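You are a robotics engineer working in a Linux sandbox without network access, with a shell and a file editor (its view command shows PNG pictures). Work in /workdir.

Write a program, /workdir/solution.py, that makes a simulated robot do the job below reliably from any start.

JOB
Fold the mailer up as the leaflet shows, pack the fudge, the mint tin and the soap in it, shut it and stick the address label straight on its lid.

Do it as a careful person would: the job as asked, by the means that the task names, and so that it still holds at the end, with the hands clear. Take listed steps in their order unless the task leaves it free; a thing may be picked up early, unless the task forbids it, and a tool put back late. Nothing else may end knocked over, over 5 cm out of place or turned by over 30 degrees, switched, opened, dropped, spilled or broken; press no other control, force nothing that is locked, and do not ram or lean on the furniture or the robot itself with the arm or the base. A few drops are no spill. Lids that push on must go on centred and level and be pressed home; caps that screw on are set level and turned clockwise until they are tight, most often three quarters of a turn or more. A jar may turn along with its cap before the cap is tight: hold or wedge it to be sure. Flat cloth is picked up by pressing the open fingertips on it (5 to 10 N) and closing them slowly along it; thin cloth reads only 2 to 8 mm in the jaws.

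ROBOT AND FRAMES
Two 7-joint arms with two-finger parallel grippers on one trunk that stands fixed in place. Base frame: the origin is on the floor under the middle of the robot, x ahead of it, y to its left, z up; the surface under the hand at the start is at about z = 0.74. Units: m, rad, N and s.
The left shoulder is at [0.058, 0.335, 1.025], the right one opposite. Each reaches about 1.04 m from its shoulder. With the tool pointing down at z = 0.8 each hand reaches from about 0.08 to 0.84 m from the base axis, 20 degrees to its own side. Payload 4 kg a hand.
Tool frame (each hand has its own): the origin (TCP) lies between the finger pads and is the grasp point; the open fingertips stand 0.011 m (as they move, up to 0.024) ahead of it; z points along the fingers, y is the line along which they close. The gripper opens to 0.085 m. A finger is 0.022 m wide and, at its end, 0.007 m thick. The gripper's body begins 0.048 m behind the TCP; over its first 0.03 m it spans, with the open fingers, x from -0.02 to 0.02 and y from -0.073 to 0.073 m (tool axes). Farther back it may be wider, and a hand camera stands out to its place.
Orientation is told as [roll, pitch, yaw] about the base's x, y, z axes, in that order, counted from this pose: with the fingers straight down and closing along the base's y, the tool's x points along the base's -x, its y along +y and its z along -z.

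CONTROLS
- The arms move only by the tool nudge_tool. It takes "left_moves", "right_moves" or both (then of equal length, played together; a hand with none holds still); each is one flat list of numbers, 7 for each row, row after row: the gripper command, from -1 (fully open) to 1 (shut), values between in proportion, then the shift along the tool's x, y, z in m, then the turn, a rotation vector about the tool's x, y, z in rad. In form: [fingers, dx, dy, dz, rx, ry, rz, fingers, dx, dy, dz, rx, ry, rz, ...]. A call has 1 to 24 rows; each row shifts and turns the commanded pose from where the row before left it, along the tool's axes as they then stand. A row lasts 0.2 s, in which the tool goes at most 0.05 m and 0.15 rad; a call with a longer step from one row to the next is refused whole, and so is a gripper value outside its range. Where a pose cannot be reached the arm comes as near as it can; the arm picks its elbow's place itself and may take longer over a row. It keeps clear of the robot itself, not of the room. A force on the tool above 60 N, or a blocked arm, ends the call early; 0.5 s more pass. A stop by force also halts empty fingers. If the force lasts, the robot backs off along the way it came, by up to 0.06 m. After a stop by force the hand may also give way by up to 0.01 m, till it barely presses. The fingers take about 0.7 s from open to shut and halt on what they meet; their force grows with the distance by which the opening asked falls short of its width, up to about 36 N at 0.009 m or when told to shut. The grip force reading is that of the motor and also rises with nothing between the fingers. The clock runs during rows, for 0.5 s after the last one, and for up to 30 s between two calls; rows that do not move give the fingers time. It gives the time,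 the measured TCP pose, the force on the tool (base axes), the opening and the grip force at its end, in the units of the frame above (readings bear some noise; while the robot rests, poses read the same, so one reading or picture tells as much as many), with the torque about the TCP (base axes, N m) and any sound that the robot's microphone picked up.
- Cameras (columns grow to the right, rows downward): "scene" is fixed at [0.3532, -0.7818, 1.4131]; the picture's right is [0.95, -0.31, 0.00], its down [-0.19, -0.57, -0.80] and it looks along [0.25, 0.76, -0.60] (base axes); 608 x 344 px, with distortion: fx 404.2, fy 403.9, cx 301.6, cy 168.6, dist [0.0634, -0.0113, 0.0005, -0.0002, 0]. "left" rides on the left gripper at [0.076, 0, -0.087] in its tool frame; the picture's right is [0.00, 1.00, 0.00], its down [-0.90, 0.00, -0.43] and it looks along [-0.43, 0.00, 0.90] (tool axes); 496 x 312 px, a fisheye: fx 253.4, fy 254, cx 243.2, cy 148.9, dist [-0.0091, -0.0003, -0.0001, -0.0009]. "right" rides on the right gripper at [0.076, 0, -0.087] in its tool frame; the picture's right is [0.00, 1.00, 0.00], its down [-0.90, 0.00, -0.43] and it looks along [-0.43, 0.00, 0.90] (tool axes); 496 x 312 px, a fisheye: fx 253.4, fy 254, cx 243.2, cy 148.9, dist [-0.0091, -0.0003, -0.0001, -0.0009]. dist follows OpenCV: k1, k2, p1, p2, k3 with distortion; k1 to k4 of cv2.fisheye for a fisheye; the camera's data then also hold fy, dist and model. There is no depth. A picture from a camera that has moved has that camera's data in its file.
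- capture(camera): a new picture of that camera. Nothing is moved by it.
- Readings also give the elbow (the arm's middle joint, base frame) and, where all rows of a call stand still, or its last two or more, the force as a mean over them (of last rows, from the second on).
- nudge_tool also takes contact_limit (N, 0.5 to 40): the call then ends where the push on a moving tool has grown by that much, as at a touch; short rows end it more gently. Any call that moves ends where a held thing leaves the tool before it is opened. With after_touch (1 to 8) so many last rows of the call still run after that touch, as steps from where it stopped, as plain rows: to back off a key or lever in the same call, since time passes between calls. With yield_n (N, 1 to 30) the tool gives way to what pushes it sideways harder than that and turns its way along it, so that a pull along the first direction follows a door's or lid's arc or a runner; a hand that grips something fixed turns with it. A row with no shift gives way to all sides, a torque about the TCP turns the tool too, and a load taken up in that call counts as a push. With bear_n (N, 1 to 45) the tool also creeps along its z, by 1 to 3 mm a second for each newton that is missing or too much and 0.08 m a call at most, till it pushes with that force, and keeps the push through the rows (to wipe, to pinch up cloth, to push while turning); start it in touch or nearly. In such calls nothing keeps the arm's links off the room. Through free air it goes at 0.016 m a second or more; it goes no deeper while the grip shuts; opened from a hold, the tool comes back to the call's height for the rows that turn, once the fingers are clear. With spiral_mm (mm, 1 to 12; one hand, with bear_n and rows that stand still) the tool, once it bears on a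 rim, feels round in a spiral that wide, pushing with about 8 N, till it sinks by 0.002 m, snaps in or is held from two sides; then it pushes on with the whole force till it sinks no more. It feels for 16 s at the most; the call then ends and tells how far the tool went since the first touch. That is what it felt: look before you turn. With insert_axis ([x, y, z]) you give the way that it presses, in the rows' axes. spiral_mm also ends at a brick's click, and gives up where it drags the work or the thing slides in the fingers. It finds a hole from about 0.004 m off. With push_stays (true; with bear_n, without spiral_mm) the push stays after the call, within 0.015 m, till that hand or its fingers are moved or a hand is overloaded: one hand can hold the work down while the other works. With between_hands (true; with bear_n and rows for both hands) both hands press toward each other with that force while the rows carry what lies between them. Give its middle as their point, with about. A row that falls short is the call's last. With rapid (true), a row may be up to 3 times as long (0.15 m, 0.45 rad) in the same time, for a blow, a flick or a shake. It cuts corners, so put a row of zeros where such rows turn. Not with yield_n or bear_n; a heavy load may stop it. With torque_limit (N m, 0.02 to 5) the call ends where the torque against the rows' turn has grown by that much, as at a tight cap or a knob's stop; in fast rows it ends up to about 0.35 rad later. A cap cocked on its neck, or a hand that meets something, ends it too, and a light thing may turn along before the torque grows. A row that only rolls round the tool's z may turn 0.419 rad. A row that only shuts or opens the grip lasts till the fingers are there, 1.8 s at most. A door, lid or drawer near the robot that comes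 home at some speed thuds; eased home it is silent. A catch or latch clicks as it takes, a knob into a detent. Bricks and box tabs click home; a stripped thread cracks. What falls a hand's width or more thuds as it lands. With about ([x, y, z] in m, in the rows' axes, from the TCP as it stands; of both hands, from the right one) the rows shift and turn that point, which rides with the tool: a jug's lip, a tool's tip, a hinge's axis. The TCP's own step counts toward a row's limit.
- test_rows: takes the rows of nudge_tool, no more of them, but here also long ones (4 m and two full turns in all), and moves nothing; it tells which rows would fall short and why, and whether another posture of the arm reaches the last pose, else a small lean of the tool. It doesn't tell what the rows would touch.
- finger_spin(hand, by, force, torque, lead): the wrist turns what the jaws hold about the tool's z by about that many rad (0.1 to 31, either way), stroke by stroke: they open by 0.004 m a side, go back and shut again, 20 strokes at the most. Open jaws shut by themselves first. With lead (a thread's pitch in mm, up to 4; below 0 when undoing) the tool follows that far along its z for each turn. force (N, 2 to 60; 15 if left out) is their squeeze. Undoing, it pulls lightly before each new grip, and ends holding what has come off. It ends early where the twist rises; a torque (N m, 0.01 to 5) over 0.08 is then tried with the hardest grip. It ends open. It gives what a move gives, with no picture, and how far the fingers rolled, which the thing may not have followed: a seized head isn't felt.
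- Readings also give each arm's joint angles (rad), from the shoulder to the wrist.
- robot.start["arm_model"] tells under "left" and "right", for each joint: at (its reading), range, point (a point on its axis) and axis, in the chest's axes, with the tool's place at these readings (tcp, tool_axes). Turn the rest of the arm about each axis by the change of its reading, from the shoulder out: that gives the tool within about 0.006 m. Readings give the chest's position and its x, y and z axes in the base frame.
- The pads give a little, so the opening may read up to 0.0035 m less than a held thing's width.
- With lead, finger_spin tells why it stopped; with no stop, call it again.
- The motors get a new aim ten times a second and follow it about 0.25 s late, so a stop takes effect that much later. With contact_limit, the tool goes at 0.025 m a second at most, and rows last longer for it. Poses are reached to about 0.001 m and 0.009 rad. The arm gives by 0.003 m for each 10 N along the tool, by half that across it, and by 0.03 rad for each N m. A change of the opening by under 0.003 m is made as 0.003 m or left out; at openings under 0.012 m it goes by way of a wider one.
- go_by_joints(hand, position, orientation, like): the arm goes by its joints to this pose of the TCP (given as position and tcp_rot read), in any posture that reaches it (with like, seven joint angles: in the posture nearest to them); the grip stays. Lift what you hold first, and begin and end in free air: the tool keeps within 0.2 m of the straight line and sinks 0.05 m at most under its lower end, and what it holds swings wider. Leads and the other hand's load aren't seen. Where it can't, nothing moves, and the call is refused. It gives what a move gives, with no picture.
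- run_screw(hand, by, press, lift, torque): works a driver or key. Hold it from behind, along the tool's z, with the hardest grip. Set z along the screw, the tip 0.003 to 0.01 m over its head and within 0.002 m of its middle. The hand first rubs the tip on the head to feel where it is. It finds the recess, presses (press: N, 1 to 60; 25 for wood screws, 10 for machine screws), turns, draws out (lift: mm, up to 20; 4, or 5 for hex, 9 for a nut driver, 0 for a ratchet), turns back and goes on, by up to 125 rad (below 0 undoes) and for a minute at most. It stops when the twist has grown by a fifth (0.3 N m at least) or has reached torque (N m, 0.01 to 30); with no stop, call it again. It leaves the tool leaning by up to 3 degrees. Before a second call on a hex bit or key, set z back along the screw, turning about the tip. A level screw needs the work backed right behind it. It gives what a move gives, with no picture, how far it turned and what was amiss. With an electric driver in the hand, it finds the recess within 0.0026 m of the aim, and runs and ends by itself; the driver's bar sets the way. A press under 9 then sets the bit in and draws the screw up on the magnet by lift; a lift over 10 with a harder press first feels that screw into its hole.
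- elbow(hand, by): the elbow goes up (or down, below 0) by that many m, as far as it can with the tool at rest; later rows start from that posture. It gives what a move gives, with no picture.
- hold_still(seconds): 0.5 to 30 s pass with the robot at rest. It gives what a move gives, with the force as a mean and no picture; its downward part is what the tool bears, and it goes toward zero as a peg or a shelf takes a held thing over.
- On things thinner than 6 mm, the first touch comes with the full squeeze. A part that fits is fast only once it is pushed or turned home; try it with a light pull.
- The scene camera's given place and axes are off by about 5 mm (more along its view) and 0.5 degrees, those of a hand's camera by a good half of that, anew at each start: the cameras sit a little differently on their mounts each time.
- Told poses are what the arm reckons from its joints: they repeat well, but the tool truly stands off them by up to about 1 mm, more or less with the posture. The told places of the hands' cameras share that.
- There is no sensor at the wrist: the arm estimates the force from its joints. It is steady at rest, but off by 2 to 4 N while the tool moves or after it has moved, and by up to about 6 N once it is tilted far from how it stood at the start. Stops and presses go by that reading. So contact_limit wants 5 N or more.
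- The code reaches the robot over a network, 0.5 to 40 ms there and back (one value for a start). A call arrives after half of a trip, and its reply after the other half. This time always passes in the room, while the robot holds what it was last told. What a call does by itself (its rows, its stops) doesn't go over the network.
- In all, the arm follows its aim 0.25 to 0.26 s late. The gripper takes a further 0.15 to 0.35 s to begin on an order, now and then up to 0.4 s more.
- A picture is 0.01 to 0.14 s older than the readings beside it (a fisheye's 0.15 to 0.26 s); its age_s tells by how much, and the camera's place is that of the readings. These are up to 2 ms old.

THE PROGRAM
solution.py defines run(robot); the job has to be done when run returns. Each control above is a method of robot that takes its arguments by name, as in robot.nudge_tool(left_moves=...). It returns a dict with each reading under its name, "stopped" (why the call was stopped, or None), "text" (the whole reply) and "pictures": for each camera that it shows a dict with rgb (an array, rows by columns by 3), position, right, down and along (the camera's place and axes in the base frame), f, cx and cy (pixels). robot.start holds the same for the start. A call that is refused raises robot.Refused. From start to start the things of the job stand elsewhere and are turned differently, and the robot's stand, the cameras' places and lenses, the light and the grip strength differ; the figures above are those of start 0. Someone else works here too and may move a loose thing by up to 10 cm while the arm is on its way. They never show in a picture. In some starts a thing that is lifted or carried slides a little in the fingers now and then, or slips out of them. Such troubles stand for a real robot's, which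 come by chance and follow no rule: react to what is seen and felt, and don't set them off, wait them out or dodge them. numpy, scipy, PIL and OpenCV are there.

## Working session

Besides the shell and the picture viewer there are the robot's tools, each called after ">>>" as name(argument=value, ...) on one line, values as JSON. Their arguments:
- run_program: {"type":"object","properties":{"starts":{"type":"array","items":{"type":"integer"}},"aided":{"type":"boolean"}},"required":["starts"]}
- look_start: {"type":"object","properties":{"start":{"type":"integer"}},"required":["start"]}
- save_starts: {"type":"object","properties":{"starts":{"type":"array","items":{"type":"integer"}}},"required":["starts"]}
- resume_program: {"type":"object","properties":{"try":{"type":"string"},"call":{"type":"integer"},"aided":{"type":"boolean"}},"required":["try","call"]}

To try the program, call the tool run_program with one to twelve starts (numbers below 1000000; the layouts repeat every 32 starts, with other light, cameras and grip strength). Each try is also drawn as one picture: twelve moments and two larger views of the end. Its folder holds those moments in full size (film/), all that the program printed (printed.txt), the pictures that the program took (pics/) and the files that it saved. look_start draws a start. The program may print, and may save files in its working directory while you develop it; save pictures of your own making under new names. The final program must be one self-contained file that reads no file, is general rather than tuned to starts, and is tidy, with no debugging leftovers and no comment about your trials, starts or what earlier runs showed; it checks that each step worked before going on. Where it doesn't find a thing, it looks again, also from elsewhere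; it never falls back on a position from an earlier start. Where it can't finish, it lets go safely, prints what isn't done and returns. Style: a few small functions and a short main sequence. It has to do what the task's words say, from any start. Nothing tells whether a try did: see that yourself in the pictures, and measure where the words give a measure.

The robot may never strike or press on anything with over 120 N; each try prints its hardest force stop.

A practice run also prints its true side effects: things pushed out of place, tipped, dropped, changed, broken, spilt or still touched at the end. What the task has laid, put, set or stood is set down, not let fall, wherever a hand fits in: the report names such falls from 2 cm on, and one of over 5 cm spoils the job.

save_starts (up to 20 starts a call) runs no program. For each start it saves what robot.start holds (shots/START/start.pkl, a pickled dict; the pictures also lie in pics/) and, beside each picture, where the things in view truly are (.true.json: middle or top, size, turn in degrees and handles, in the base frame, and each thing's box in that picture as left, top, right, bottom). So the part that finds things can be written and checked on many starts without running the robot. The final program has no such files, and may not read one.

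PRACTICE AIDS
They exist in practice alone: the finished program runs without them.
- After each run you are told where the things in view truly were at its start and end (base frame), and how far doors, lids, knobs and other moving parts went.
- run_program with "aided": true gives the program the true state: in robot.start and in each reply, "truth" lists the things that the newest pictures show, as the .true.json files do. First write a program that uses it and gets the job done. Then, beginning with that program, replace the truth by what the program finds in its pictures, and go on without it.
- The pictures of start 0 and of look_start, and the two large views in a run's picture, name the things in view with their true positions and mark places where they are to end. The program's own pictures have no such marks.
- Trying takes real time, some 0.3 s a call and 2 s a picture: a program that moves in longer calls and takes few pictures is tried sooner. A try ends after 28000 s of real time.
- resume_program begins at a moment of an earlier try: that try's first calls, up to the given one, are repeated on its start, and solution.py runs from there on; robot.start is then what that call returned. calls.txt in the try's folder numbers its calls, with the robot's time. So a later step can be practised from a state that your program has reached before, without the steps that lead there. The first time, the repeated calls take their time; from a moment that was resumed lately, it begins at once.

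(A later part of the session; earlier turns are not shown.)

```bash
cd /workdir && ls
```

```text
base.py
clear.py
dev.py
e1.py
e2.py
e3.py
e4.py
e5.py
e6.py
e7.py
e8.py
e9.py
lg
log.txt
mk
mock.py
model.py
mv0.py
outline.py
pics
runs
sheet.py
shots
shots.pkl
solution.py
st1.py
start0
v
view.py
```

```bash
cd /workdir && cat base.py dev.py && cat mk lg
```

```text
import numpy as np, cv2, pickle
from scipy.spatial.transform import Rotation as Rot

DOWN = np.diag([-1.0, 1.0, -1.0])
def rpy_to_R(rpy): return Rot.from_euler('xyz', rpy).as_matrix() @ DOWN
def R_to_rpy(R): return Rot.from_matrix(R @ DOWN).as_euler('xyz')
def unit(v):
    v = np.asarray(v, float); return v / np.linalg.norm(v)
def Kof(p): return np.array([[p['f'], 0, p['cx']], [0, p['fy'], p['cy']], [0, 0, 1.0]])
def axes(p): return np.array([p['right'], p['down'], p['along']], float)
def project(p, P):
    P = np.asarray(P, float)
    c = (P - p['position']) @ axes(p).T
    x, y, z = c[..., 0], c[..., 1], c[..., 2]
    k = p['dist']
    if p['model'] == 'fisheye':
        r = np.hypot(x, y) + 1e-12
        t = np.arctan2(r, z); t2 = t * t
        s = t * (1 + t2 * (k[0] + t2 * (k[1] + t2 * (k[2] + t2 * k[3])))) / r
        u, v = x * s, y * s
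        ok = t < 1.3
    else:
        ok = z > 0.02
        z = np.where(ok, z, 1)
        a, b = x / z, y / z; r2 = a * a + b * b
        ok &= r2 < 1.5
        g = 1 + r2 * (k[0] + r2 * (k[1] + r2 * k[4]))
        u = a * g + 2 * k[2] * a * b + k[3] * (r2 + 2 * a * a)
        v = b * g + k[2] * (r2 + 2 * b * b) + 2 * k[3] * a * b
    out = np.stack([p['f'] * u + p['cx'], p['fy'] * v + p['cy']], -1)
    out[~ok] = -1e4
    return out
def rays(p, uv):
    uv = np.asarray(uv, float).reshape(-1, 1, 2)
    d = np.asarray(p['dist'], float)
    n = cv2.fisheye.undistortPoints(uv, Kof(p), d) if p['model'] == 'fisheye' else cv2.undistortPoints(uv, Kof(p), d)
    n = np.c_[n.reshape(-1, 2), np.ones(len(uv))]
    r = n @ axes(p)
    return r / np.linalg.norm(r, axis=1)[:, None]
def on_plane(p, uv, z):
    r = rays(p, uv); o = np.asarray(p['position'])
    return o + r * ((z - o[2]) / r[:, 2])[:, None]
def ortho(p, origin, ex, ey, w, h, res):
    i, j = np.meshgrid(np.arange(w), np.arange(h))
    P = np.asarray(origin) + res * (i[..., None] * np.asarray(ex) + j[..., None] * np.asarray(ey))
    m = project(p, P).astype(np.float32)
    return cv2.remap(p['rgb'], m[..., 0], m[..., 1], cv2.INTER_CUBIC)
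import time
LOG = open('log.txt', 'w')
def log(*a): print(*a, file=LOG, flush=True)
np.set_printoptions(precision=4, suppress=True, linewidth=200)
CAM_P = np.array([0.076, 0, -0.087])
CAM_R = np.array([[0, 1, 0], [-0.9023, 0, -0.4312], [-0.4312, 0, 0.9023]])
TABLE = 0.74
rad = np.radians
def frame(R=np.eye(3), p=(0, 0, 0)):
    T = np.eye(4); T[:3, :3] = R; T[:3, 3] = p; return T
def shift(x=0, y=0, z=0): return frame(p=(x, y, z))
def turn(axis, deg): return frame(Rot.from_euler(axis, deg, degrees=True).as_matrix())
FLIP = frame(DOWN)
inv = np.linalg.inv
def tip_ahead(w): return np.sqrt(0.0575 ** 2 - (w / 2 - 0.0057) ** 2) - 0.033
def blend(A, B, t):
    w = Rot.from_matrix(A[:3, :3].T @ B[:3, :3]).as_rotvec()
    return frame(A[:3, :3] @ Rot.from_rotvec(w * t).as_matrix(), A[:3, 3] + t * (B[:3, 3] - A[:3, 3]))
def apart(A, B): return np.linalg.norm(A[:3, 3] - B[:3, 3]), Rot.from_matrix(A[:3, :3].T @ B[:3, :3]).magnitude()
SHORT = {'front wall': 'F', 'back wall': 'B', 'lid': 'Lid', 'tuck flap': 'T'}
for a in ('left', 'right'):
    for k, v in {'front ear': 'fe', 'back ear': 'be', 'outer wall': 'o', 'wall top': 't', 'inner wall': 'i', 'lid wing': 'w'}.items():
        SHORT[a + ' ' + k] = a[0].upper() + v
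class Bot:
    def __init__(s, robot):
        s.r = robot; s.last = robot.start; s.shots = {}; s.tr = {}; s.told = {}
        s.cmd = {h: s.pose(h) for h in ('left', 'right')}
        s.w = {h: min(0.085, s.last[h + '_opening']) if s.last[h + '_opening'] > 0.005 else 0 for h in s.cmd}
        s.note(s.last); s.t0 = time.time()
    def note(s, r):
        s.seen = {t['name']: t for t in r.get('truth', [])}; s.tr.update(s.seen)
    def box(s):
        m = s.tr['mailer']; return shift(m['centre'][0], m['centre'][1], TABLE) @ turn('z', m['yaw'])
    def pose(s, h): return frame(rpy_to_R(s.last[h + '_tcp_rot']), s.last[h + '_position'])
    def rows(s, h, way, step):
        out = []; A = s.cmd[h]
        for B in way:
            if np.isscalar(B):
                s.w[h] = B; out.append([1 - 2 * B / 0.085] + [0] * 6); continue
            d, a = apart(A, B); n = int(max(1, np.ceil(d / step), np.ceil(a / min(0.14, step * 8))))
            P = A
            for i in range(n):
                Q = blend(A, B, (i + 1) / n); D = inv(P) @ Q; P = Q
                out.append([1 - 2 * s.w[h] / 0.085, *D[:3, 3], *Rot.from_matrix(D[:3, :3]).as_rotvec()])
            A = B
        s.cmd[h] = A
        return out
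    def go(s, tag='', step=0.04, left=None, right=None, sync=False, **kw):
        ways = {h: w for h, w in (('left', left), ('right', right)) if w is not None}
        if sync:
            for h in ways: s.cmd[h] = s.pose(h)
        R = {h: s.rows(h, w, step) for h, w in ways.items()}
        n = max(map(len, R.values()))
        for h in R: R[h] += [[R[h][-1][0]] + [0] * 6] * (n - len(R[h]))
        for i in range(0, n, 24):
            s.last = s.r.nudge_tool(**{h + '_moves': [float(x) for r in R[h][i:i + 24] for x in r] for h in R}, **kw)
            s.extra()
            if s.last['stopped'] or 'out of reach' in s.last['text']: break
        s.note(s.last)
        if tag: s.say(tag, R)
        if s.last['stopped'] or 'out of reach' in s.last['text']:
            for h in R: s.cmd[h] = s.pose(h)
    def extra(s):
        for l in s.last['text'].split('\n'):
            if not l.startswith(('time_s', 'left_', 'right_', 'chest', 'left joints allow', 'right joints allow')): log('   >>', l[:300])
    def say(s, tag, hands=()):
        o = f"{tag} t{s.last['time_s']:.0f}"
        for h in hands:
            P = s.pose(h); o += f" {h[0]}:e" + ','.join(f'{v:.1f}' for v in (P - s.cmd[h])[:3, 3] * 1000) + ' F' + ','.join(f'{v:.0f}' for v in s.last[h + '_ft_force']) + f" w{s.last[h + '_opening'] * 1000:.0f}"
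        m = s.seen.get('mailer')
        now = {SHORT[k[7:]]: t['now'] for k, t in s.seen.items() if 'now' in t}
        if m:
            v = (m['centre'][0], m['centre'][1], m['yaw'], m['tilt'])
            if v != s.told.get('m'): o += f" | {v}"; s.told['m'] = v
        for k, v in sorted(now.items()):
            if abs(v - s.told.get(k, 0)) > 0.9: o += f" {k}={v:.0f}"; s.told[k] = v
        log(o)
    def snap(s, cam, name=None):
        r = s.r.capture(camera=cam); s.note(r)
        name = name or f'{len(s.shots):02d}{cam[0]}'
        s.shots[name] = dict(r['pictures'][cam], truth=r.get('truth'), poses={h: s.pose(h) for h in s.cmd})
        s.say('  snap ' + name)
    def dump(s):
        pickle.dump(s.shots, open('shots.pkl', 'wb')); log('real', time.time() - s.t0)
def tip(B, x, y, z, yaw=0, lx=0, ly=0, w=0.0):
    """finger tips at x,y,z of box frame; wrist leans toward +X by lx and +Y by ly degrees; yaw 0: camera toward -Y."""
    return B @ shift(x, y, z) @ turn('x', -ly) @ turn('y', lx) @ turn('z', yaw + 90) @ FLIP @ shift(z=-tip_ahead(w))
def fold(a): return turn('y', -a)
ZH = 0.00125
def wallH(sy): return shift(0, sy * 0.059, ZH) @ turn('z', sy * 90)
def sideH(sx): return shift(sx * 0.0983, 0, ZH) @ turn('z', 90 - sx * 90)
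def earH(sx, sy, a): return wallH(sy) @ fold(a) @ shift(0, -sx * sy * 0.095) @ turn('z', -sx * sy * 90)
def pt(T, x=0, y=0, z=0): return (T @ [x, y, z, 1])[:3]
def wait(b, t): b.last = b.r.hold_still(seconds=t); b.note(b.last); b.say(f'wait{t}')
def lift(b, h, H, y, L, flip, to=90, r=None):
    """H hinge frame in base; flip=+1 camera toward hinge -y."""
    def Q(a, r, dz=0): return H @ shift(r * np.cos(rad(a)) + 0.0075, y, r * np.sin(rad(a)) - ZH - 0.0006 + dz) @ turn('z', flip * 90) @ FLIP @ shift(z=-tip_ahead(0))
    b.go('', **{h: [0.0, Q(0, L + 0.008, 0.1), Q(0, L + 0.008, 0.01)]})
    b.go('down', step=0.004, **{h: [Q(0, L + 0.008)]})
    b.go('in', step=0.003, **{h: [Q(0, L - 0.002)]})
    b.go('lifted', **{h: [Q(k, L - 0.002, -np.interp(k, [30, 90], [0, 0.012])) for k in range(5, to + 1, 5)]})
    return Q
#!/bin/sh
cd /workdir; cat base.py dev.py "$@" > solution.py
#!/bin/sh
cd /workdir; d=$(ls -d runs/${1}* | tail -1); cat $d/log.txt; tail -15 $d/printed.txt
```

```bash
cd /workdir && cat st1.py e8.py model.py clear.py
```

```text
HAND = {-1: 'left', 1: 'right'}
def hold(b, h, P, w, z=0.0025, push=0.012):
    up = lambda d: shift(z=z + d) @ P
    b.go('', **{h: [w, up(0.1), up(0.012)]})
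    b.go('hold', step=0.006, **{h: [up(-push)]})
def rise(b, h, d=0.1):
    T = shift(z=d) @ b.cmd[h]; b.go('', **{h: [T]})
    if b.last['stopped']: b.go('', **{h: [T]})
def park(b, *sxs):
    B = b.box()
    b.go('', **{HAND[sx]: [tip(B, sx * 0.24, -0.03, 0.2, 0, sx * 10)] for sx in sxs})
def flip(b, h, H, y, L, yaw, d, off=True):
    """friction lift; yaw: tool yaw relative to hinge frame (+-90: back of finger)"""
    half = 0.011 if yaw % 180 == 0 else 0.0075
    def Q(a, r, dz=0): return H @ shift(r * np.cos(rad(a)) + half, y, r * np.sin(rad(a)) - ZH - 0.001 + dz) @ turn('z', yaw) @ FLIP @ shift(z=-tip_ahead(0))
    b.go('', **{h: [0.0, Q(0, L + 0.008, 0.1), Q(0, L + 0.008, 0.01)]})
    b.go('', step=0.004, **{h: [Q(0, L + 0.008)]})
    b.go('', **{h: [Q(0, L), Q(0, L - d)]})
    arc = np.r_[0.005, np.arange(0.015, L * 1.5, 0.015), L * np.pi / 2]
    b.go('lifted', **{h: [Q(np.degrees(k / L), L - d) for k in arc]})
    if off: b.go('off', **{h: [Q(75, L), Q(60, L + 0.02)]})
def front(b):
    B = b.box()
    hold(b, 'left', tip(B, 0.031, 0.04, 0, 0, -32, 6), 0.0, z=0.0075, push=0.017)
    flip(b, 'right', B @ wallH(-1), 0.025, 0.068, 180, 0.008)
    B = b.box()
    P = lambda d, z: tip(B, 0.04, -0.059 - d - 0.011, z, 0, 10)
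    A = lambda a: P(0.05 * np.cos(rad(a)), 0.05 * np.sin(rad(a)) + 0.002)
    b.go('', right=[P(0.085, 0.08), P(0.085, 0.008)])
    b.go('up', step=0.015, right=[P(0.065, 0.008), P(0.05, 0.018), P(0.03, 0.036), A(90)])
    b.go('over', right=[A(a) for a in np.linspace(100, 141, 6)])
    wait(b, 8)
    b.go('back', right=[A(a) for a in np.linspace(130, 80, 5)] + [P(0.02, 0.12)])
    rise(b, 'left'); park(b, -1, 1)
def back(b):
    B = b.box()
    b.go('', left=[0.0, tip(B, -0.2, 0.0, 0.2, 90), tip(B, -0.17, 0.088, 0.12, 180)])
    hold(b, 'right', tip(B, 0.0, 0.088, 0, 0, 25), 0.0, z=0.0055)
    flip(b, 'left', B @ earH(-1, 1, 0), -0.029, 0.053, 90, 0.005)
    B = b.box()
    def G(a, e, back=0.0, s=22):
        return B @ earH(-1, 1, a) @ fold(e) @ shift(0.016, -0.038) @ turn('z', -s) @ turn('y', -90) @ turn('z', -90) @ shift(z=-tip_ahead(0) - back)
    b.go('pre', left=[0.025, G(0, 45, 0.06)])
    b.go('at', left=[G(0, 45)], step=0.015)
    b.go('grip', left=[0.0])
    rise(b, 'right'); park(b, 1)
    E = lambda a: np.interp(a, [0, 80, 100, 147], [45, 0, -3, -18])
    for a0, a1 in ((0, 90), (90, 146)):
        b.go(f'a{a1}', left=[G(a, E(a)) for a in np.linspace(a0, a1, 10)[1:]])
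    wait(b, 8)
    b.go('ret', left=[G(a, E(a)) for a in np.linspace(140, 82, 10)[1:]])
    b.go('open', left=[0.04])
    b.go('out', left=[G(82, 0, 0.06)])
    b.go('', left=[tip(B, -0.24, 0.0, 0.2, 90, -20)]); park(b, -1)
def drag(b, h, T):
    B = b.box(); g = tip(np.eye(4), 0, -0.015, 0, 0, 0, -8, w=0.07)
    hold(b, h, B @ g, 0.07, z=0.004, push=0.005)
    b.go('drag', step=0.015, **{h: [T @ inv(B) @ b.cmd[h]]})
    rise(b, h); park(b, -1 if h == 'left' else 1)
def ears(b, sx):
    B = b.box(); h = HAND[sx]
    hold(b, HAND[-sx], tip(B, 0.04 if sx < 0 else -0.025, -0.005, 0, 0, 0, -12, w=0.04), 0.04, z=0.005)
    for sy in (-1, 1):
        def Q(a, r=0.042, out=0.0):
            p = pt(earH(sx, sy, 85) @ fold(a), r, 0, -0.009)
            az = -sx * sy * np.interp(a, [0, 150], [-15, 25])
            return B @ shift(p[0], p[1], np.interp(a, [0, 90], [0.012, 0.02])) @ turn('z', az) @ tip(np.eye(4), 0, 0, 0, 0, sx * (52 if sy > 0 else 42)) @ shift(z=-out)
        b.go('', **{h: [0.0, shift(z=0.04) @ Q(-45, 0.05, out=0.08)]})
        b.go('e30', **{h: [Q(-45, 0.05), Q(-45, 0.05)] + [Q(a) for a in range(-20, 31, 10)]})
        b.go('e90', **{h: [Q(a) for a in range(40, 91, 10)]})
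        b.go('e150', **{h: [Q(a) for a in range(100, 161, 10)]})
        wait(b, 8)
        b.go('rel', **{h: [Q(a) for a in range(130, 69, -20)] + [Q(70, out=0.12)]})
    park(b, sx); b.snap(h); rise(b, HAND[-sx]); park(b, -sx)
def side1(b, sx):
    B = b.box(); h = HAND[sx]; o = HAND[-sx]
    flip(b, h, B @ sideH(sx) @ shift(0.0759), 0, 0.0653, 90 * sx, 0.005)
    B = b.box()
    P = lambda d, z: tip(B, sx * (0.1742 + d + 0.0075), 0, z, 0, sx * 15)
    A = lambda a: P(0.04 * np.cos(rad(a)), 0.04 * np.sin(rad(a)) + 0.002)
    b.go('', **{h: [P(0.075, 0.06), P(0.075, 0.015)]})
    b.go('up', step=0.015, **{h: [P(0.06, 0.015), P(0.045, 0.022), P(0.025, 0.036), A(90)]})
    b.go('over', **{h: [A(a) for a in np.linspace(100, 170, 7)]})
    wait(b, 8)
    b.go('back', **{h: [A(a) for a in np.linspace(150, 80, 5)] + [P(0.02, 0.09)]})
    def G(O, I, back=0.0):
        p = pt(sideH(sx) @ fold(O) @ shift(0.0759) @ fold(I), 0.042 + back)
        return tip(B, p[0], -0.01, p[2], 0, -sx * (O + I - 90))
    b.go('pre', **{h: [0.05, G(0, 90, 0.05), G(0, 90, 0.05), G(0, 90)]})
    b.go('grip', **{h: [0.0]})
    b.go('o48', **{h: [G(a, 90 - a * 0.58) for a in range(4, 49, 4)]})
    b.go('open', **{h: [0.045]})
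    b.go('out', **{h: [tip(B, sx * 0.125, -0.01, 0.14)]})
def side2(b, sx):
    B = b.box(); h = HAND[sx]; o = HAND[-sx]
    P = lambda x, z, w, lean=0: tip(B, sx * (0.0995 + x), 0, z, 0, sx * lean, np.interp(lean, [0, 40], [-6, 0]), w=w) @ shift(y=sx * w / 2)
    A = lambda a, w=0.085: P(0.064 * np.cos(rad(a)), 0.06 * np.sin(rad(a)), w, 60)
    b.go('rel', **{h: [0.085, P(0.15, 0.11, 0.085, 60), P(0.13, 0.013, 0.085, 60), P(0.11, 0.013, 0.085, 60)]})
    b.snap(h)
    b.go('s0', step=0.02, **{h: [A(13)]})
    b.go('s1', **{h: [A(a) for a in range(20, 61, 10)]})
    b.go('narrow', **{h: [0.036, A(60, 0.085), A(60, 0.06), A(60, 0.036)]})
    b.go('s2', **{h: [A(a, 0.036) for a in range(70, 91, 10)]})
    b.snap(h)
    b.go('r25', **{h: [P(0, 0.055, 0.036, a) for a in range(55, 24, -5)]})
    b.go('r0', **{h: [P(0, 0.05, 0.036, a) for a in range(20, -1, -5)]})
    for z in (0.04, 0.03, 0.022): b.go(f'z{z}', **{h: [P(0, z, 0.036)]})
    b.snap(h)
    for w in (0.026, 0.017): b.go(f'w{w}', **{h: [P(0, 0.022, w), w]})
    b.snap(h)
    b.go('pinch', **{h: [P(0, 0.02, 0.009), 0.0]})
    wait(b, 1)
    b.go('down', **{h: [P(0, 0.012, 0.009)]})
    wait(b, 3)
    b.snap(h)
    b.go('open', **{h: [0.04]})
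    b.go('up', **{h: [P(0.015, 0.12, 0.04)]})
    b.snap(h); b.snap(o)
def upright(b, sx, sy, a0, t):
    B = b.box(); h = HAND[sx]
    def G(a, up=0.0):
        W = wallH(sy) @ fold(a - 90) @ inv(wallH(sy))
        return B @ W @ tip(np.eye(4), sx * 0.095, sy * 0.022, 0.04, 0, 0, -15 if sy > 0 else 10) @ shift(z=-up)
    b.go('', **{h: [0.04, G(a0, 0.08), G(a0, 0.05), G(a0)]})
    b.go('grip', **{h: [0.0]})
    b.go('pulled', **{h: [G(a) for a in np.linspace(a0, 94, 6)]})
    wait(b, t)
    b.go('open', **{h: [0.04]})
    b.go('', **{h: [G(94, 0.08)]}); b.snap(h)
def clamp(b, sx):
    B = b.box(); h = HAND[sx]
    Q = lambda z, y=0.008: tip(B, sx * 0.095, y, z, 0, 0, -25)
    b.go('', **{h: [0.04, Q(0.13, -0.02), Q(0.09, -0.01), Q(0.09, -0.01), Q(0.022)]})
    b.go('clamp', **{h: [0.0]})
    b.go('pressed', step=0.005, **{h: [Q(0.003)]})
def run(robot):
    b = Bot(robot); sx = -1
    h = HAND[sx]; o = HAND[-sx]
    b.snap('scene'); b.w[h] = 0.013
    B = b.box()
    P = lambda x, z, w=0.0165, lean=-4: tip(B, sx * x, 0.012, z, 0, sx * lean, -24, w=w) @ shift(y=-sx * w / 2)
    b.go('w', left=[0.0165, P(0.092, 0.02)])
    b.go('w', left=[P(0.094, 0.02)])
    for z in (0.012, 0.008, 0.004, 0.0, -0.004, -0.008, -0.012, -0.016, -0.02):
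        b.go(f'z{z}', **{h: [P(0.094, z)]})
        if b.last[h + '_ft_force'][2] > 44: break
    wait(b, 3); wait(b, 6)
    for z in (0.0, 0.008, 0.014, 0.02): b.go('up', **{h: [P(0.091, z)]})
    b.go('open', **{h: [0.04]})
    b.go('up', **{h: [P(0.075, 0.12, 0.04)]})
    b.go('open', right=[0.04]); rise(b, 'right'); park(b, 1)
    b.snap(h); b.snap(o); wait(b, 5)
    b.dump()
def card(a):
    """Panels of the mailer in its own frame, for crease angles a (deg): name -> (frame, outline in mm)."""
    g = lambda k: fold(a.get(k, 0))
    rect = lambda l, h: [(0, -h), (l, -h), (l, h), (0, h)]
    P = {'base': (shift(-0.0983, 0, ZH), rect(196.6, 59))}
    P['F'] = wallH(-1) @ g('F'), rect(68, 95)
    P['B'] = wallH(1) @ g('B'), rect(69, 95)
    P['Lid'] = P['B'][0] @ shift(0.069) @ g('Lid'), rect(114.7, 87)
    P['T'] = P['Lid'][0] @ shift(0.1147) @ g('T'), [(0, -81.5), (42, -81.5), (56, -75.5), (62, -61.5), (62, 61.5), (56, 75.5), (42, 81.5), (0, 81.5)]
    for sx, s in ((-1, 'L'), (1, 'R')):
        for sy, w, k in ((-1, 'F', 'fe'), (1, 'B', 'be')):
            m = sx * sy
            P[s + k] = P[w][0] @ shift(0, -m * 0.095) @ turn('z', -m * 90) @ g(s + k), [(x, m * y) for x, y in ((0, 2), (49, 2.5), (53, 6), (53, 50.5), (29, 64.5), (0, 66))]
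        P[s + 'o'] = sideH(sx) @ g(s + 'o'), rect(69, 59)
        P[s + 't'] = P[s + 'o'][0] @ shift(0.069) @ g(s + 't'), rect(6.9, 55.5)
        P[s + 'i'] = P[s + 't'][0] @ shift(0.0069) @ g(s + 'i'), rect(65.3, 53)
        P[s + 'w'] = P['Lid'][0] @ shift(0, -sx * 0.087) @ turn('z', -sx * 90) @ g(s + 'w'), [(x, sx * y) for x, y in ((0, 2.5), (9, 4.5), (22, 10.5), (35, 20.5), (46, 33), (59, 52), (59, 87), (0, 108))]
    return P
"""clearance helpers for pose design"""
import numpy as np
from mock import *
src=open('/workdir/base.py').read()+open('/workdir/dev.py').read().replace("open('log.txt', 'w')","open('/dev/null','w')")+open('/workdir/model.py').read()
exec(src)
_g={}
def cardpts(a):
    P=[];N=[]
    for k,(T,o) in card(a).items():
        if k not in _g:
            o=np.array(o,np.float32); g=np.stack(np.meshgrid(np.arange(0,200,3.),np.arange(-120,120,3.)),-1).reshape(-1,2)
            g=g[[cv2.pointPolygonTest(o,tuple(map(float,p)),False)>=0 for p in g]]
            e=np.vstack([np.linspace(o[i-1],o[i],int(np.linalg.norm(o[i]-o[i-1])/2)+2) for i in range(len(o))])
            _g[k]=np.vstack([g,e])/1000
        p=_g[k]@T[:3,:2].T+T[:3,3]; P.append(p); N+=[k]*len(p)
    return np.vstack(P),np.array(N)
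def gaps(T,w,a,lim=0.012):
    """T tool pose in box frame"""
    C,N=cardpts(a); H,M=world(T,w); d,i=cKDTree(H).query(C,distance_upper_bound=lim); o={}
    for k in set(N[np.isfinite(d)]):
        j=np.where(N==k)[0]; j=j[d[j].argmin()]; o[str(k)]=(round(float(d[j])*1000),str(M[i[j]]))
    return o
I4=np.eye(4)
```

```bash
cd /workdir && cat mock.py sheet.py view.py; ls runs | tail -8; tail -5 runs/037_start15/calls.txt; ./lg 037; cat e7.py e6.py e9.py
```

```text
"""kinematic dry run: python3 mock.py x y yaw  (solution.py) -> reach / hand-hand clearance per call"""
import sys, numpy as np
from scipy.spatial import cKDTree
from scipy.spatial.transform import Rotation as Rot
DOWN = np.diag([-1.0, 1.0, -1.0])
def boxp(x0,x1,y0,y1,z0,z1,d=0.006):
    g=[np.linspace(a,b,max(2,int(abs(b-a)/d)+1)) for a,b in((x0,x1),(y0,y1),(z0,z1))]
    I=np.stack(np.meshgrid(*[np.arange(len(a)) for a in g],indexing='ij'),-1).reshape(-1,3)
    keep=((I==0)|(I==[len(a)-1 for a in g])).any(1)
    return np.stack(np.meshgrid(*g,indexing='ij'),-1).reshape(-1,3)[keep]
_c={}
def cloud(w):
    w=round(w,2)
    if w in _c: return _c[w]
    t=np.sqrt(0.0575**2-(w/2-0.0057)**2)-0.033; P=[];N=[]
    def add(n,p): P.append(p); N.extend([n]*len(p))
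    for s in(1,-1):
        add('pad',boxp(-.011,.011,s*w/2,s*(w/2+.0075),t-.04,t))
        a=np.array([w/2+.031,t-.047]); b=np.array([.062+.011*min(1,w/.04),-.064-.02*w/.085])
        for k in np.linspace(0,1,9):
            y,z=a+k*(b-a); add('link',boxp(-.019,.019,s*(y-.025),s*y,z-.002,z+.002))
    th=np.linspace(0,6.28,36)
    for z in np.arange(-.32,-.047,.008):
        r=.047 if z<-.14 else .04
        add('body',np.c_[(r if z<-.078 else .02)*np.cos(th),r*np.sin(th),th*0+z])
    add('cam',boxp(.058,.096,-.02,.02,-.115,-.078)); add('bracket',boxp(.04,.085,-.025,.025,-.17,-.11))
    add('box',boxp(-.07,-.04,-.02,.02,-.125,-.095))
    _c[w]=np.vstack(P),np.array(N); return _c[w]
SH={'left':np.array([.058,.335,1.025]),'right':np.array([.058,-.335,1.025])}
def reach(h,T):
    W=T[:3,3]-.3095*T[:3,2]; d=np.linalg.norm(W-SH[h]); return min(d-.245,.733-d)
def world(T,w): P,N=cloud(w); return P@T[:3,:3].T+T[:3,3],N
def clearance(TL,wl,TR,wr):
    A,NA=world(TL,wl);B,NB=world(TR,wr); d,i=cKDTree(A).query(B,distance_upper_bound=.05); k=d.argmin()
    return (d[k],NA[i[k]],NB[k]) if np.isfinite(d[k]) else (.05,'','')
class Mock:
    class Refused(Exception): pass
    def __init__(s,x,y,yaw):
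        s.T={h:np.eye(4) for h in SH}; s.w={h:.085 for h in SH}; s.t=0; s.n=0; s.yaw={h:0 for h in SH}
        for h,p in(('left',[.5,.25,1.0]),('right',[.45,-.25,1.05])): s.T[h][:3,:3]=DOWN; s.T[h][:3,3]=p
        s.truth=[dict(name='mailer',centre=[x,y,.741],yaw=yaw,tilt=0)]; s.start=s.reply()
    def reply(s):
        r=dict(time_s=s.t,stopped=None,text='time_s',truth=s.truth,pictures={c:{} for c in('left','right','scene')})
        for h in SH: r.update({h+'_position':s.T[h][:3,3].copy(),h+'_tcp_rot':Rot.from_matrix(s.T[h][:3,:3]@DOWN).as_euler('xyz'),h+'_opening':s.w[h],h+'_ft_force':[0,0,0],h+'_joint angles':[0]*7})
        return r
    def capture(s,camera): return s.reply()
    def hold_still(s,seconds): s.t+=seconds; return s.reply()
    def nudge_tool(s,**k):
        M={h:np.reshape(k[h+'_moves'],(-1,7)) for h in SH if h+'_moves' in k}; s.n+=1
        best=(1,);rc={h:1 for h in M};low={h:(1,'') for h in M}
        for i in range(len(next(iter(M.values())))):
            for h in M:
                r=M[h][i];D=np.eye(4);D[:3,3]=r[1:4];D[:3,:3]=Rot.from_rotvec(r[4:]).as_matrix(); s.T[h]=s.T[h]@D; s.w[h]=(1-r[0])*.0425
                s.yaw[h]-=np.degrees(r[6])
                rc[h]=min(rc[h],reach(h,s.T[h])); P,N=world(s.T[h],s.w[h]); m=N!='pad'; j=P[m,2].argmin(); low[h]=min(low[h],(P[m,2][j]-.74,str(N[m][j])))
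            best=min(best,clearance(s.T['left'],s.w['left'],s.T['right'],s.w['right'])); s.t+=.2
        s.t+=.5; o=''
        if best[0]<.015: o+=f' HANDS {best[0]*1000:.0f} {best[1]}-{best[2]}'
        for h in M:
            if rc[h]<.02: o+=f' REACH {h} {rc[h]*1000:.0f}'
            if low[h][0]<.015: o+=f' LOW {h} {low[h][0]*1000:.0f} {low[h][1]}'
            y=s.yaw[h]*(1 if h=='left' else -1)
            if not -45<y<295: o+=f' YAW {h} {s.yaw[h]:.0f}'
        if o:
            f=sys._getframe(); ln=[]
            while f:
                if f.f_code.co_filename=='solution.py' and f.f_code.co_name!='go': ln.append(f'{f.f_code.co_name}:{f.f_lineno}')
                if f.f_code.co_name=='go': ln.append(repr(f.f_locals.get('tag')))
                f=f.f_back
            print(' '.join(ln),o)
        return s.reply()
if __name__=='__main__':
    g={}; exec(compile(open('solution.py').read(),'solution.py','exec'),g); m=Mock(*map(float,sys.argv[1:4])); g['run'](m); print('time',m.t)
import sys,glob,os
from view import *
run=sorted(glob.glob('/workdir/runs/*'))[-1] if sys.argv[1]=='-' else glob.glob('/workdir/runs/'+sys.argv[1]+'*')[0]
S=pickle.load(open(run+'/shots.pkl','rb'))
keys=[k for k in S if len(sys.argv)<3 or any(a in k for a in sys.argv[2:])]
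from base import project
ims=[]
for k in keys:
    p=S[k]; im=p['rgb']
    if p['model']!='fisheye':
        m=[t for t in (p.get('truth') or []) if t['name']=='mailer']
        c=project(p,np.array([m[0]['centre'] if m else [0.55,0,0.74]])+[0,0,0.06])[0]
        x=int(np.clip(c[0]-124,0,608-248)); y=int(np.clip(c[1]-78,0,344-156))
        im=cv2.resize(im[y:y+156,x:x+248],(496,312),interpolation=cv2.INTER_CUBIC)
    im=im.copy(); cv2.putText(im,k,(3,16),0,0.6,(255,0,0),2); ims.append(im)
n=3 if len(ims)<=9 else 4
while len(ims)%n: ims.append(ims[0]*0)
save('/workdir/v/a.png',np.vstack([np.hstack(ims[i:i+n]) for i in range(0,len(ims),n)]))
import pickle, cv2, numpy as np, sys
def load(s): return pickle.load(open(f'/workdir/shots/{s}/start.pkl','rb'))
def save(name,rgb,scale=1):
    if scale!=1: rgb=cv2.resize(rgb,None,fx=scale,fy=scale,interpolation=cv2.INTER_CUBIC)
    cv2.imwrite(name,rgb[:,:,::-1])
import json,glob
def truth(s):
    T={}
    for f in sorted(glob.glob(f'/workdir/shots/{s}/pics/*.true.json')):
        for t in json.load(open(f))['things']: T[t['name']]=t
    return T
030_start15
031_start15
032_start15
033_start15
034_start15
035_start15
036_start15
037_start15
159 324.3 s nudge_tool
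160 325.8 s nudge_tool
161 325.8 s capture
162 325.9 s capture
163 331.4 s hold_still
  snap 00s t298 | (0.523, 0.01, -94.0, 0) B=91 F=90 Lfe=90 Li=123 Lo=90 Lt=53 Lw=-2 Rbe=92 Rfe=92
w t299 l:e-0.7,-2.3,-0.2 F-2,-5,1 w17 | (0.524, 0.011, -94.0, 0) Li=124
w t300 l:e-0.6,-2.6,-0.1 F-2,-5,0 w17 | (0.524, 0.012, -95.0, 0) Lt=54 Rfe=91
z0.012 t300 l:e0.0,-2.2,2.0 F0,-6,4 w17 Li=123 Lt=56 Rbe=90
z0.008 t301 l:e-0.2,-2.0,4.9 F-1,-4,10 w17 Li=122 Lt=57
z0.004 t302 l:e-0.1,-2.2,8.0 F-4,-1,17 w16 Li=114 Lt=65 Rfe=90
   >> heard: click, click
z0.0 t303 l:e-0.2,-2.7,10.2 F-4,-2,20 w16 Li=98 Lt=83 Rbe=89
z-0.004 t303 l:e-0.3,-3.3,13.3 F-4,-0,26 w16 | (0.523, 0.012, -95.0, 0) Li=92 Lt=88
z-0.008 t304 l:e-0.3,-3.6,17.0 F-6,1,32 w16 Li=90 Lt=90
z-0.012 t305 l:e-0.2,-3.9,20.6 F-7,2,38 w16 Li=87 Lt=94
z-0.016 t306 l:e-0.2,-4.0,24.5 F-9,4,46 w16
wait3 t309 | (0.524, 0.012, -95.0, 0) Rfe=89
wait6 t316
up t316 l:e0.6,-1.1,8.9 F-3,1,17 w16
up t317 l:e0.5,-0.3,1.5 F0,-1,4 w16 | (0.524, 0.011, -95.0, 0)
up t318 l:e0.1,-0.3,-0.0 F-1,-1,-2 w16
up t319 l:e-0.1,0.1,0.4 F1,-2,-3 w16 | (0.524, 0.011, -95.0, 1) Lt=92
open t320 l:e-0.1,0.1,0.5 F1,-1,-3 w40 | (0.524, 0.011, -94.0, 0)
up t322 l:e-0.0,-1.2,0.0 F-0,-1,-1 w40 | (0.523, 0.011, -95.0, 0) Rfe=90
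open t323 r:e-0.4,-1.2,-0.9 F-1,1,0 w40 | (0.523, 0.008, -94.0, 0)
  snap 01l t326
  snap 02r t326
wait5 t331
real 58.193044662475586
def run(robot):
    b = Bot(robot); B = b.box()
    park(b, -1, 1)
    hold(b, 'left', tip(B, 0.031, 0.035, 0, 0, -35), 0.0, z=0.0068, push=0.017)
    for yaw, half in ((0, 0.011),):
        for d in (0.003, 0.005, 0.007, 0.009, 0.012):
            B = b.box()
            Q = lambda a, r, dz=0: tip(B, 0.025, -0.059 - half - r * np.cos(rad(a)), r * np.sin(rad(a)) + dz - 0.001, yaw)
            b.go('', right=[0.0, Q(0, 0.078, 0.03), Q(0, 0.078, 0.01)])
            b.go('down', step=0.004, right=[Q(0, 0.078)])
            b.go(f'in {yaw} {d}', step=0.003, right=[Q(0, 0.068 - d)])
            for a in (5, 10, 15, 20): b.go(f'  {a}', right=[Q(a, 0.068 - d)])
            b.go('  off', right=[Q(20, 0.085)])
    b.dump()
def run(robot):
    b = Bot(robot); B = b.box(); sx=1; sy=1; h='right'
    def Q(a, r=0.038, out=0.0):
        p = pt(earH(sx, sy, 82) @ fold(a), r, 0, -0.010)
        az = -sx * np.interp(a, [0, 150], [0, 25 if sy > 0 else 0])
        return B @ shift(p[0], p[1], 0.035) @ turn('z', az) @ tip(np.eye(4), 0, 0, 0, 0, sx * 55) @ shift(z=-out)
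    b.go('app', right=[0.0,Q(-35,out=0.1),Q(-35)]); b.snap(h)
    for k,P in enumerate([Q(-15),Q(0),Q(20),Q(40),Q(70)]):
        b.go(f's{k}', right=[P]); b.snap(h)
    b.dump()
def run(robot):
    b = Bot(robot); sx=-1
    B = b.box(); h = HAND[sx]
    hold(b, HAND[-sx], tip(B, sx * 0.01, -0.005, 0, -sx * 25, -sx * 20, -8), 0.0, z=0.007, push=0.015)
    L=0.1412
    for d in (0.004,0.007,0.010):
        H=b.box() @ sideH(sx)
        def Q(a, r, dz=0): return H @ shift(r * np.cos(rad(a)) + 0.0075, 0, r * np.sin(rad(a)) - ZH - 0.001 + dz) @ turn('z', 90*sx) @ FLIP @ shift(z=-tip_ahead(0))
        b.go('', **{h: [0.0, Q(0, L + 0.008, 0.06), Q(0, L + 0.008, 0.01)]})
        b.go('down', step=0.004, **{h: [Q(0, L + 0.008)]})
        b.go(f'in{d}', **{h: [Q(0, L), Q(0, L - d)]})
        b.go('6', **{h: [Q(k, L - d) for k in (2,6)]})
        b.go('20', **{h: [Q(k, L - d) for k in (10,15,20)]})
        if b.tr['mailer left outer wall']['now']<5: continue
        b.go('45', **{h: [Q(k, L - d) for k in (26,35,45)]})
        b.go('90', **{h: [Q(k, L - d) for k in (52,60,70,80,90)]})
        b.snap(h)
        b.go('off', **{h: [Q(75, L), Q(60, L + 0.02)]})
        break
    b.dump()
```

```bash
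cd /workdir && ls -t v | head -30; ls runs/037_start15 runs/037_start15/film; cat shots/15/pics/*scene*.true.json | head -150
```

```text
a.png
b.png
c.png
runs/037_start15:
calls.txt
film
film.png
log.txt
pics
printed.txt
shots.pkl
solution.py

runs/037_start15/film:
00_295s.png
01_295s.png
02_298s.png
03_298s.png
04_298s.png
05_298s.png
06_316s.png
07_316s.png
08_316s.png
09_316s.png
10_331s.png
11_331s.png
{"time_s": 0.0, "things": [{"name": "mailer", "centre": [0.496, 0.001, 0.741], "size": [0.196, 0.118, 0.003], "yaw": -93.0, "tilt": 0, "foot_top_z": [0.74, 0.743], "box": [250, 156, 295, 206]}, {"name": "fudge", "centre": [0.788, 0.176, 0.748], "size": [0.11, 0.054, 0.016], "yaw": -34.0, "tilt": 0, "foot_top_z": [0.74, 0.756], "box": [317, 120, 347, 136]}, {"name": "mailer inside", "top": [0.5, 0.0, 0.743], "size": [0.152, 0.091], "yaw": -93.0}, {"name": "mint tin", "centre": [0.607, 0.335, 0.748], "size": [0.08, 0.048, 0.016], "yaw": -76.0, "tilt": 0, "foot_top_z": [0.74, 0.756], "box": [274, 104, 287, 120]}, {"name": "soap", "centre": [0.72, 0.339, 0.748], "size": [0.074, 0.046, 0.016], "yaw": -93.0, "tilt": 0, "foot_top_z": [0.74, 0.756], "box": [296, 99, 310, 114]}, {"name": "address label", "centre": [0.537, -0.445, 0.816], "size": [0.076, 0.1, 0.0], "yaw": -80.0, "tilt": 0, "foot_top_z": [0.815, 0.816], "box": [306, 270, 359, 320]}, {"name": "mailer left inner wall", "centre": [0.507, 0.209, 0.741], "handles": [[0.508, 0.235, 0.741]], "moves": "turns", "axis": [1.0, -0.05, 0.0], "pivot": [0.505, 0.175, 0.741], "now": 0.0, "shut_open": [90.0, 0.0], "box": [246, 130, 277, 147]}, {"name": "mailer left wall top", "centre": [0.505, 0.171, 0.741], "moves": "turns", "axis": [1.0, -0.05, 0.0], "pivot": [0.505, 0.168, 0.741], "now": 0.0, "shut_open": [90.0, 0.0], "box":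 [248, 141, 278, 149]}, {"name": "mailer left outer wall", "centre": [0.503, 0.133, 0.741], "moves": "turns", "axis": [1.0, -0.05, 0.0], "pivot": [0.501, 0.099, 0.741], "now": -0.0, "shut_open": [90.0, 0.0], "box": [247, 143, 282, 161]}, {"name": "mailer left back ear", "centre": [0.594, 0.117, 0.741], "handles": [[0.592, 0.138, 0.741]], "moves": "turns", "axis": [1.0, -0.05, 0.0], "pivot": [0.595, 0.091, 0.741], "now": 0.0, "shut_open": [90.0, 0.0], "box": [281, 143, 300, 156]}, {"name": "mailer left front ear", "centre": [0.41, 0.126, 0.741], "handles": [[0.415, 0.147, 0.741]], "moves": "turns", "axis": [1.0, -0.05, 0.0], "pivot": [0.407, 0.1, 0.741], "now": -0.0, "shut_open": [90.0, 0.0], "box": [232, 153, 249, 166]}, {"name": "mailer right front ear", "centre": [0.398, -0.116, 0.741], "handles": [[0.401, -0.137, 0.741]], "moves": "turns", "axis": [-1.0, 0.05, 0.0], "pivot": [0.398, -0.089, 0.741], "now": -0.0, "shut_open": [90.0, 0.0], "box": [239, 206, 261, 223]}, {"name": "mailer right outer wall", "centre": [0.49, -0.132, 0.741], "moves": "turns", "axis": [-1.0, 0.05, 0.0], "pivot": [0.491, -0.098, 0.741], "now": -0.0, "shut_open": [90.0, 0.0], "box": [260, 197, 302, 224]}, {"name": "mailer right wall top", "centre": [0.488, -0.17, 0.741], "moves": "turns", "axis": [-1.0, 0.05, 0.0], "pivot": [0.488, -0.166, 0.741], "now": 0.0, "shut_open": [90.0, 0.0], "box": [265, 216, 301, 226]}, {"name": "mailer right inner wall", "centre": [0.486, -0.207, 0.741], "handles": [[0.485, -0.233, 0.741]], "moves": "turns", "axis": [-1.0, 0.05, 0.0], "pivot": [0.488, -0.173, 0.741], "now": 0.0, "shut_open": [90.0, 0.0], "box": [265, 218, 306, 245]}, {"name": "mailer left lid wing", "centre": [0.687, 0.104, 0.741], "handles": [[0.7, 0.13, 0.741]], "moves": "turns", "axis": [1.0, -0.05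, 0.0], "pivot": [0.684, 0.078, 0.741], "now": 0.0, "shut_open": [90.0, 0.0], "box": [302, 139, 329, 154]}]}
```

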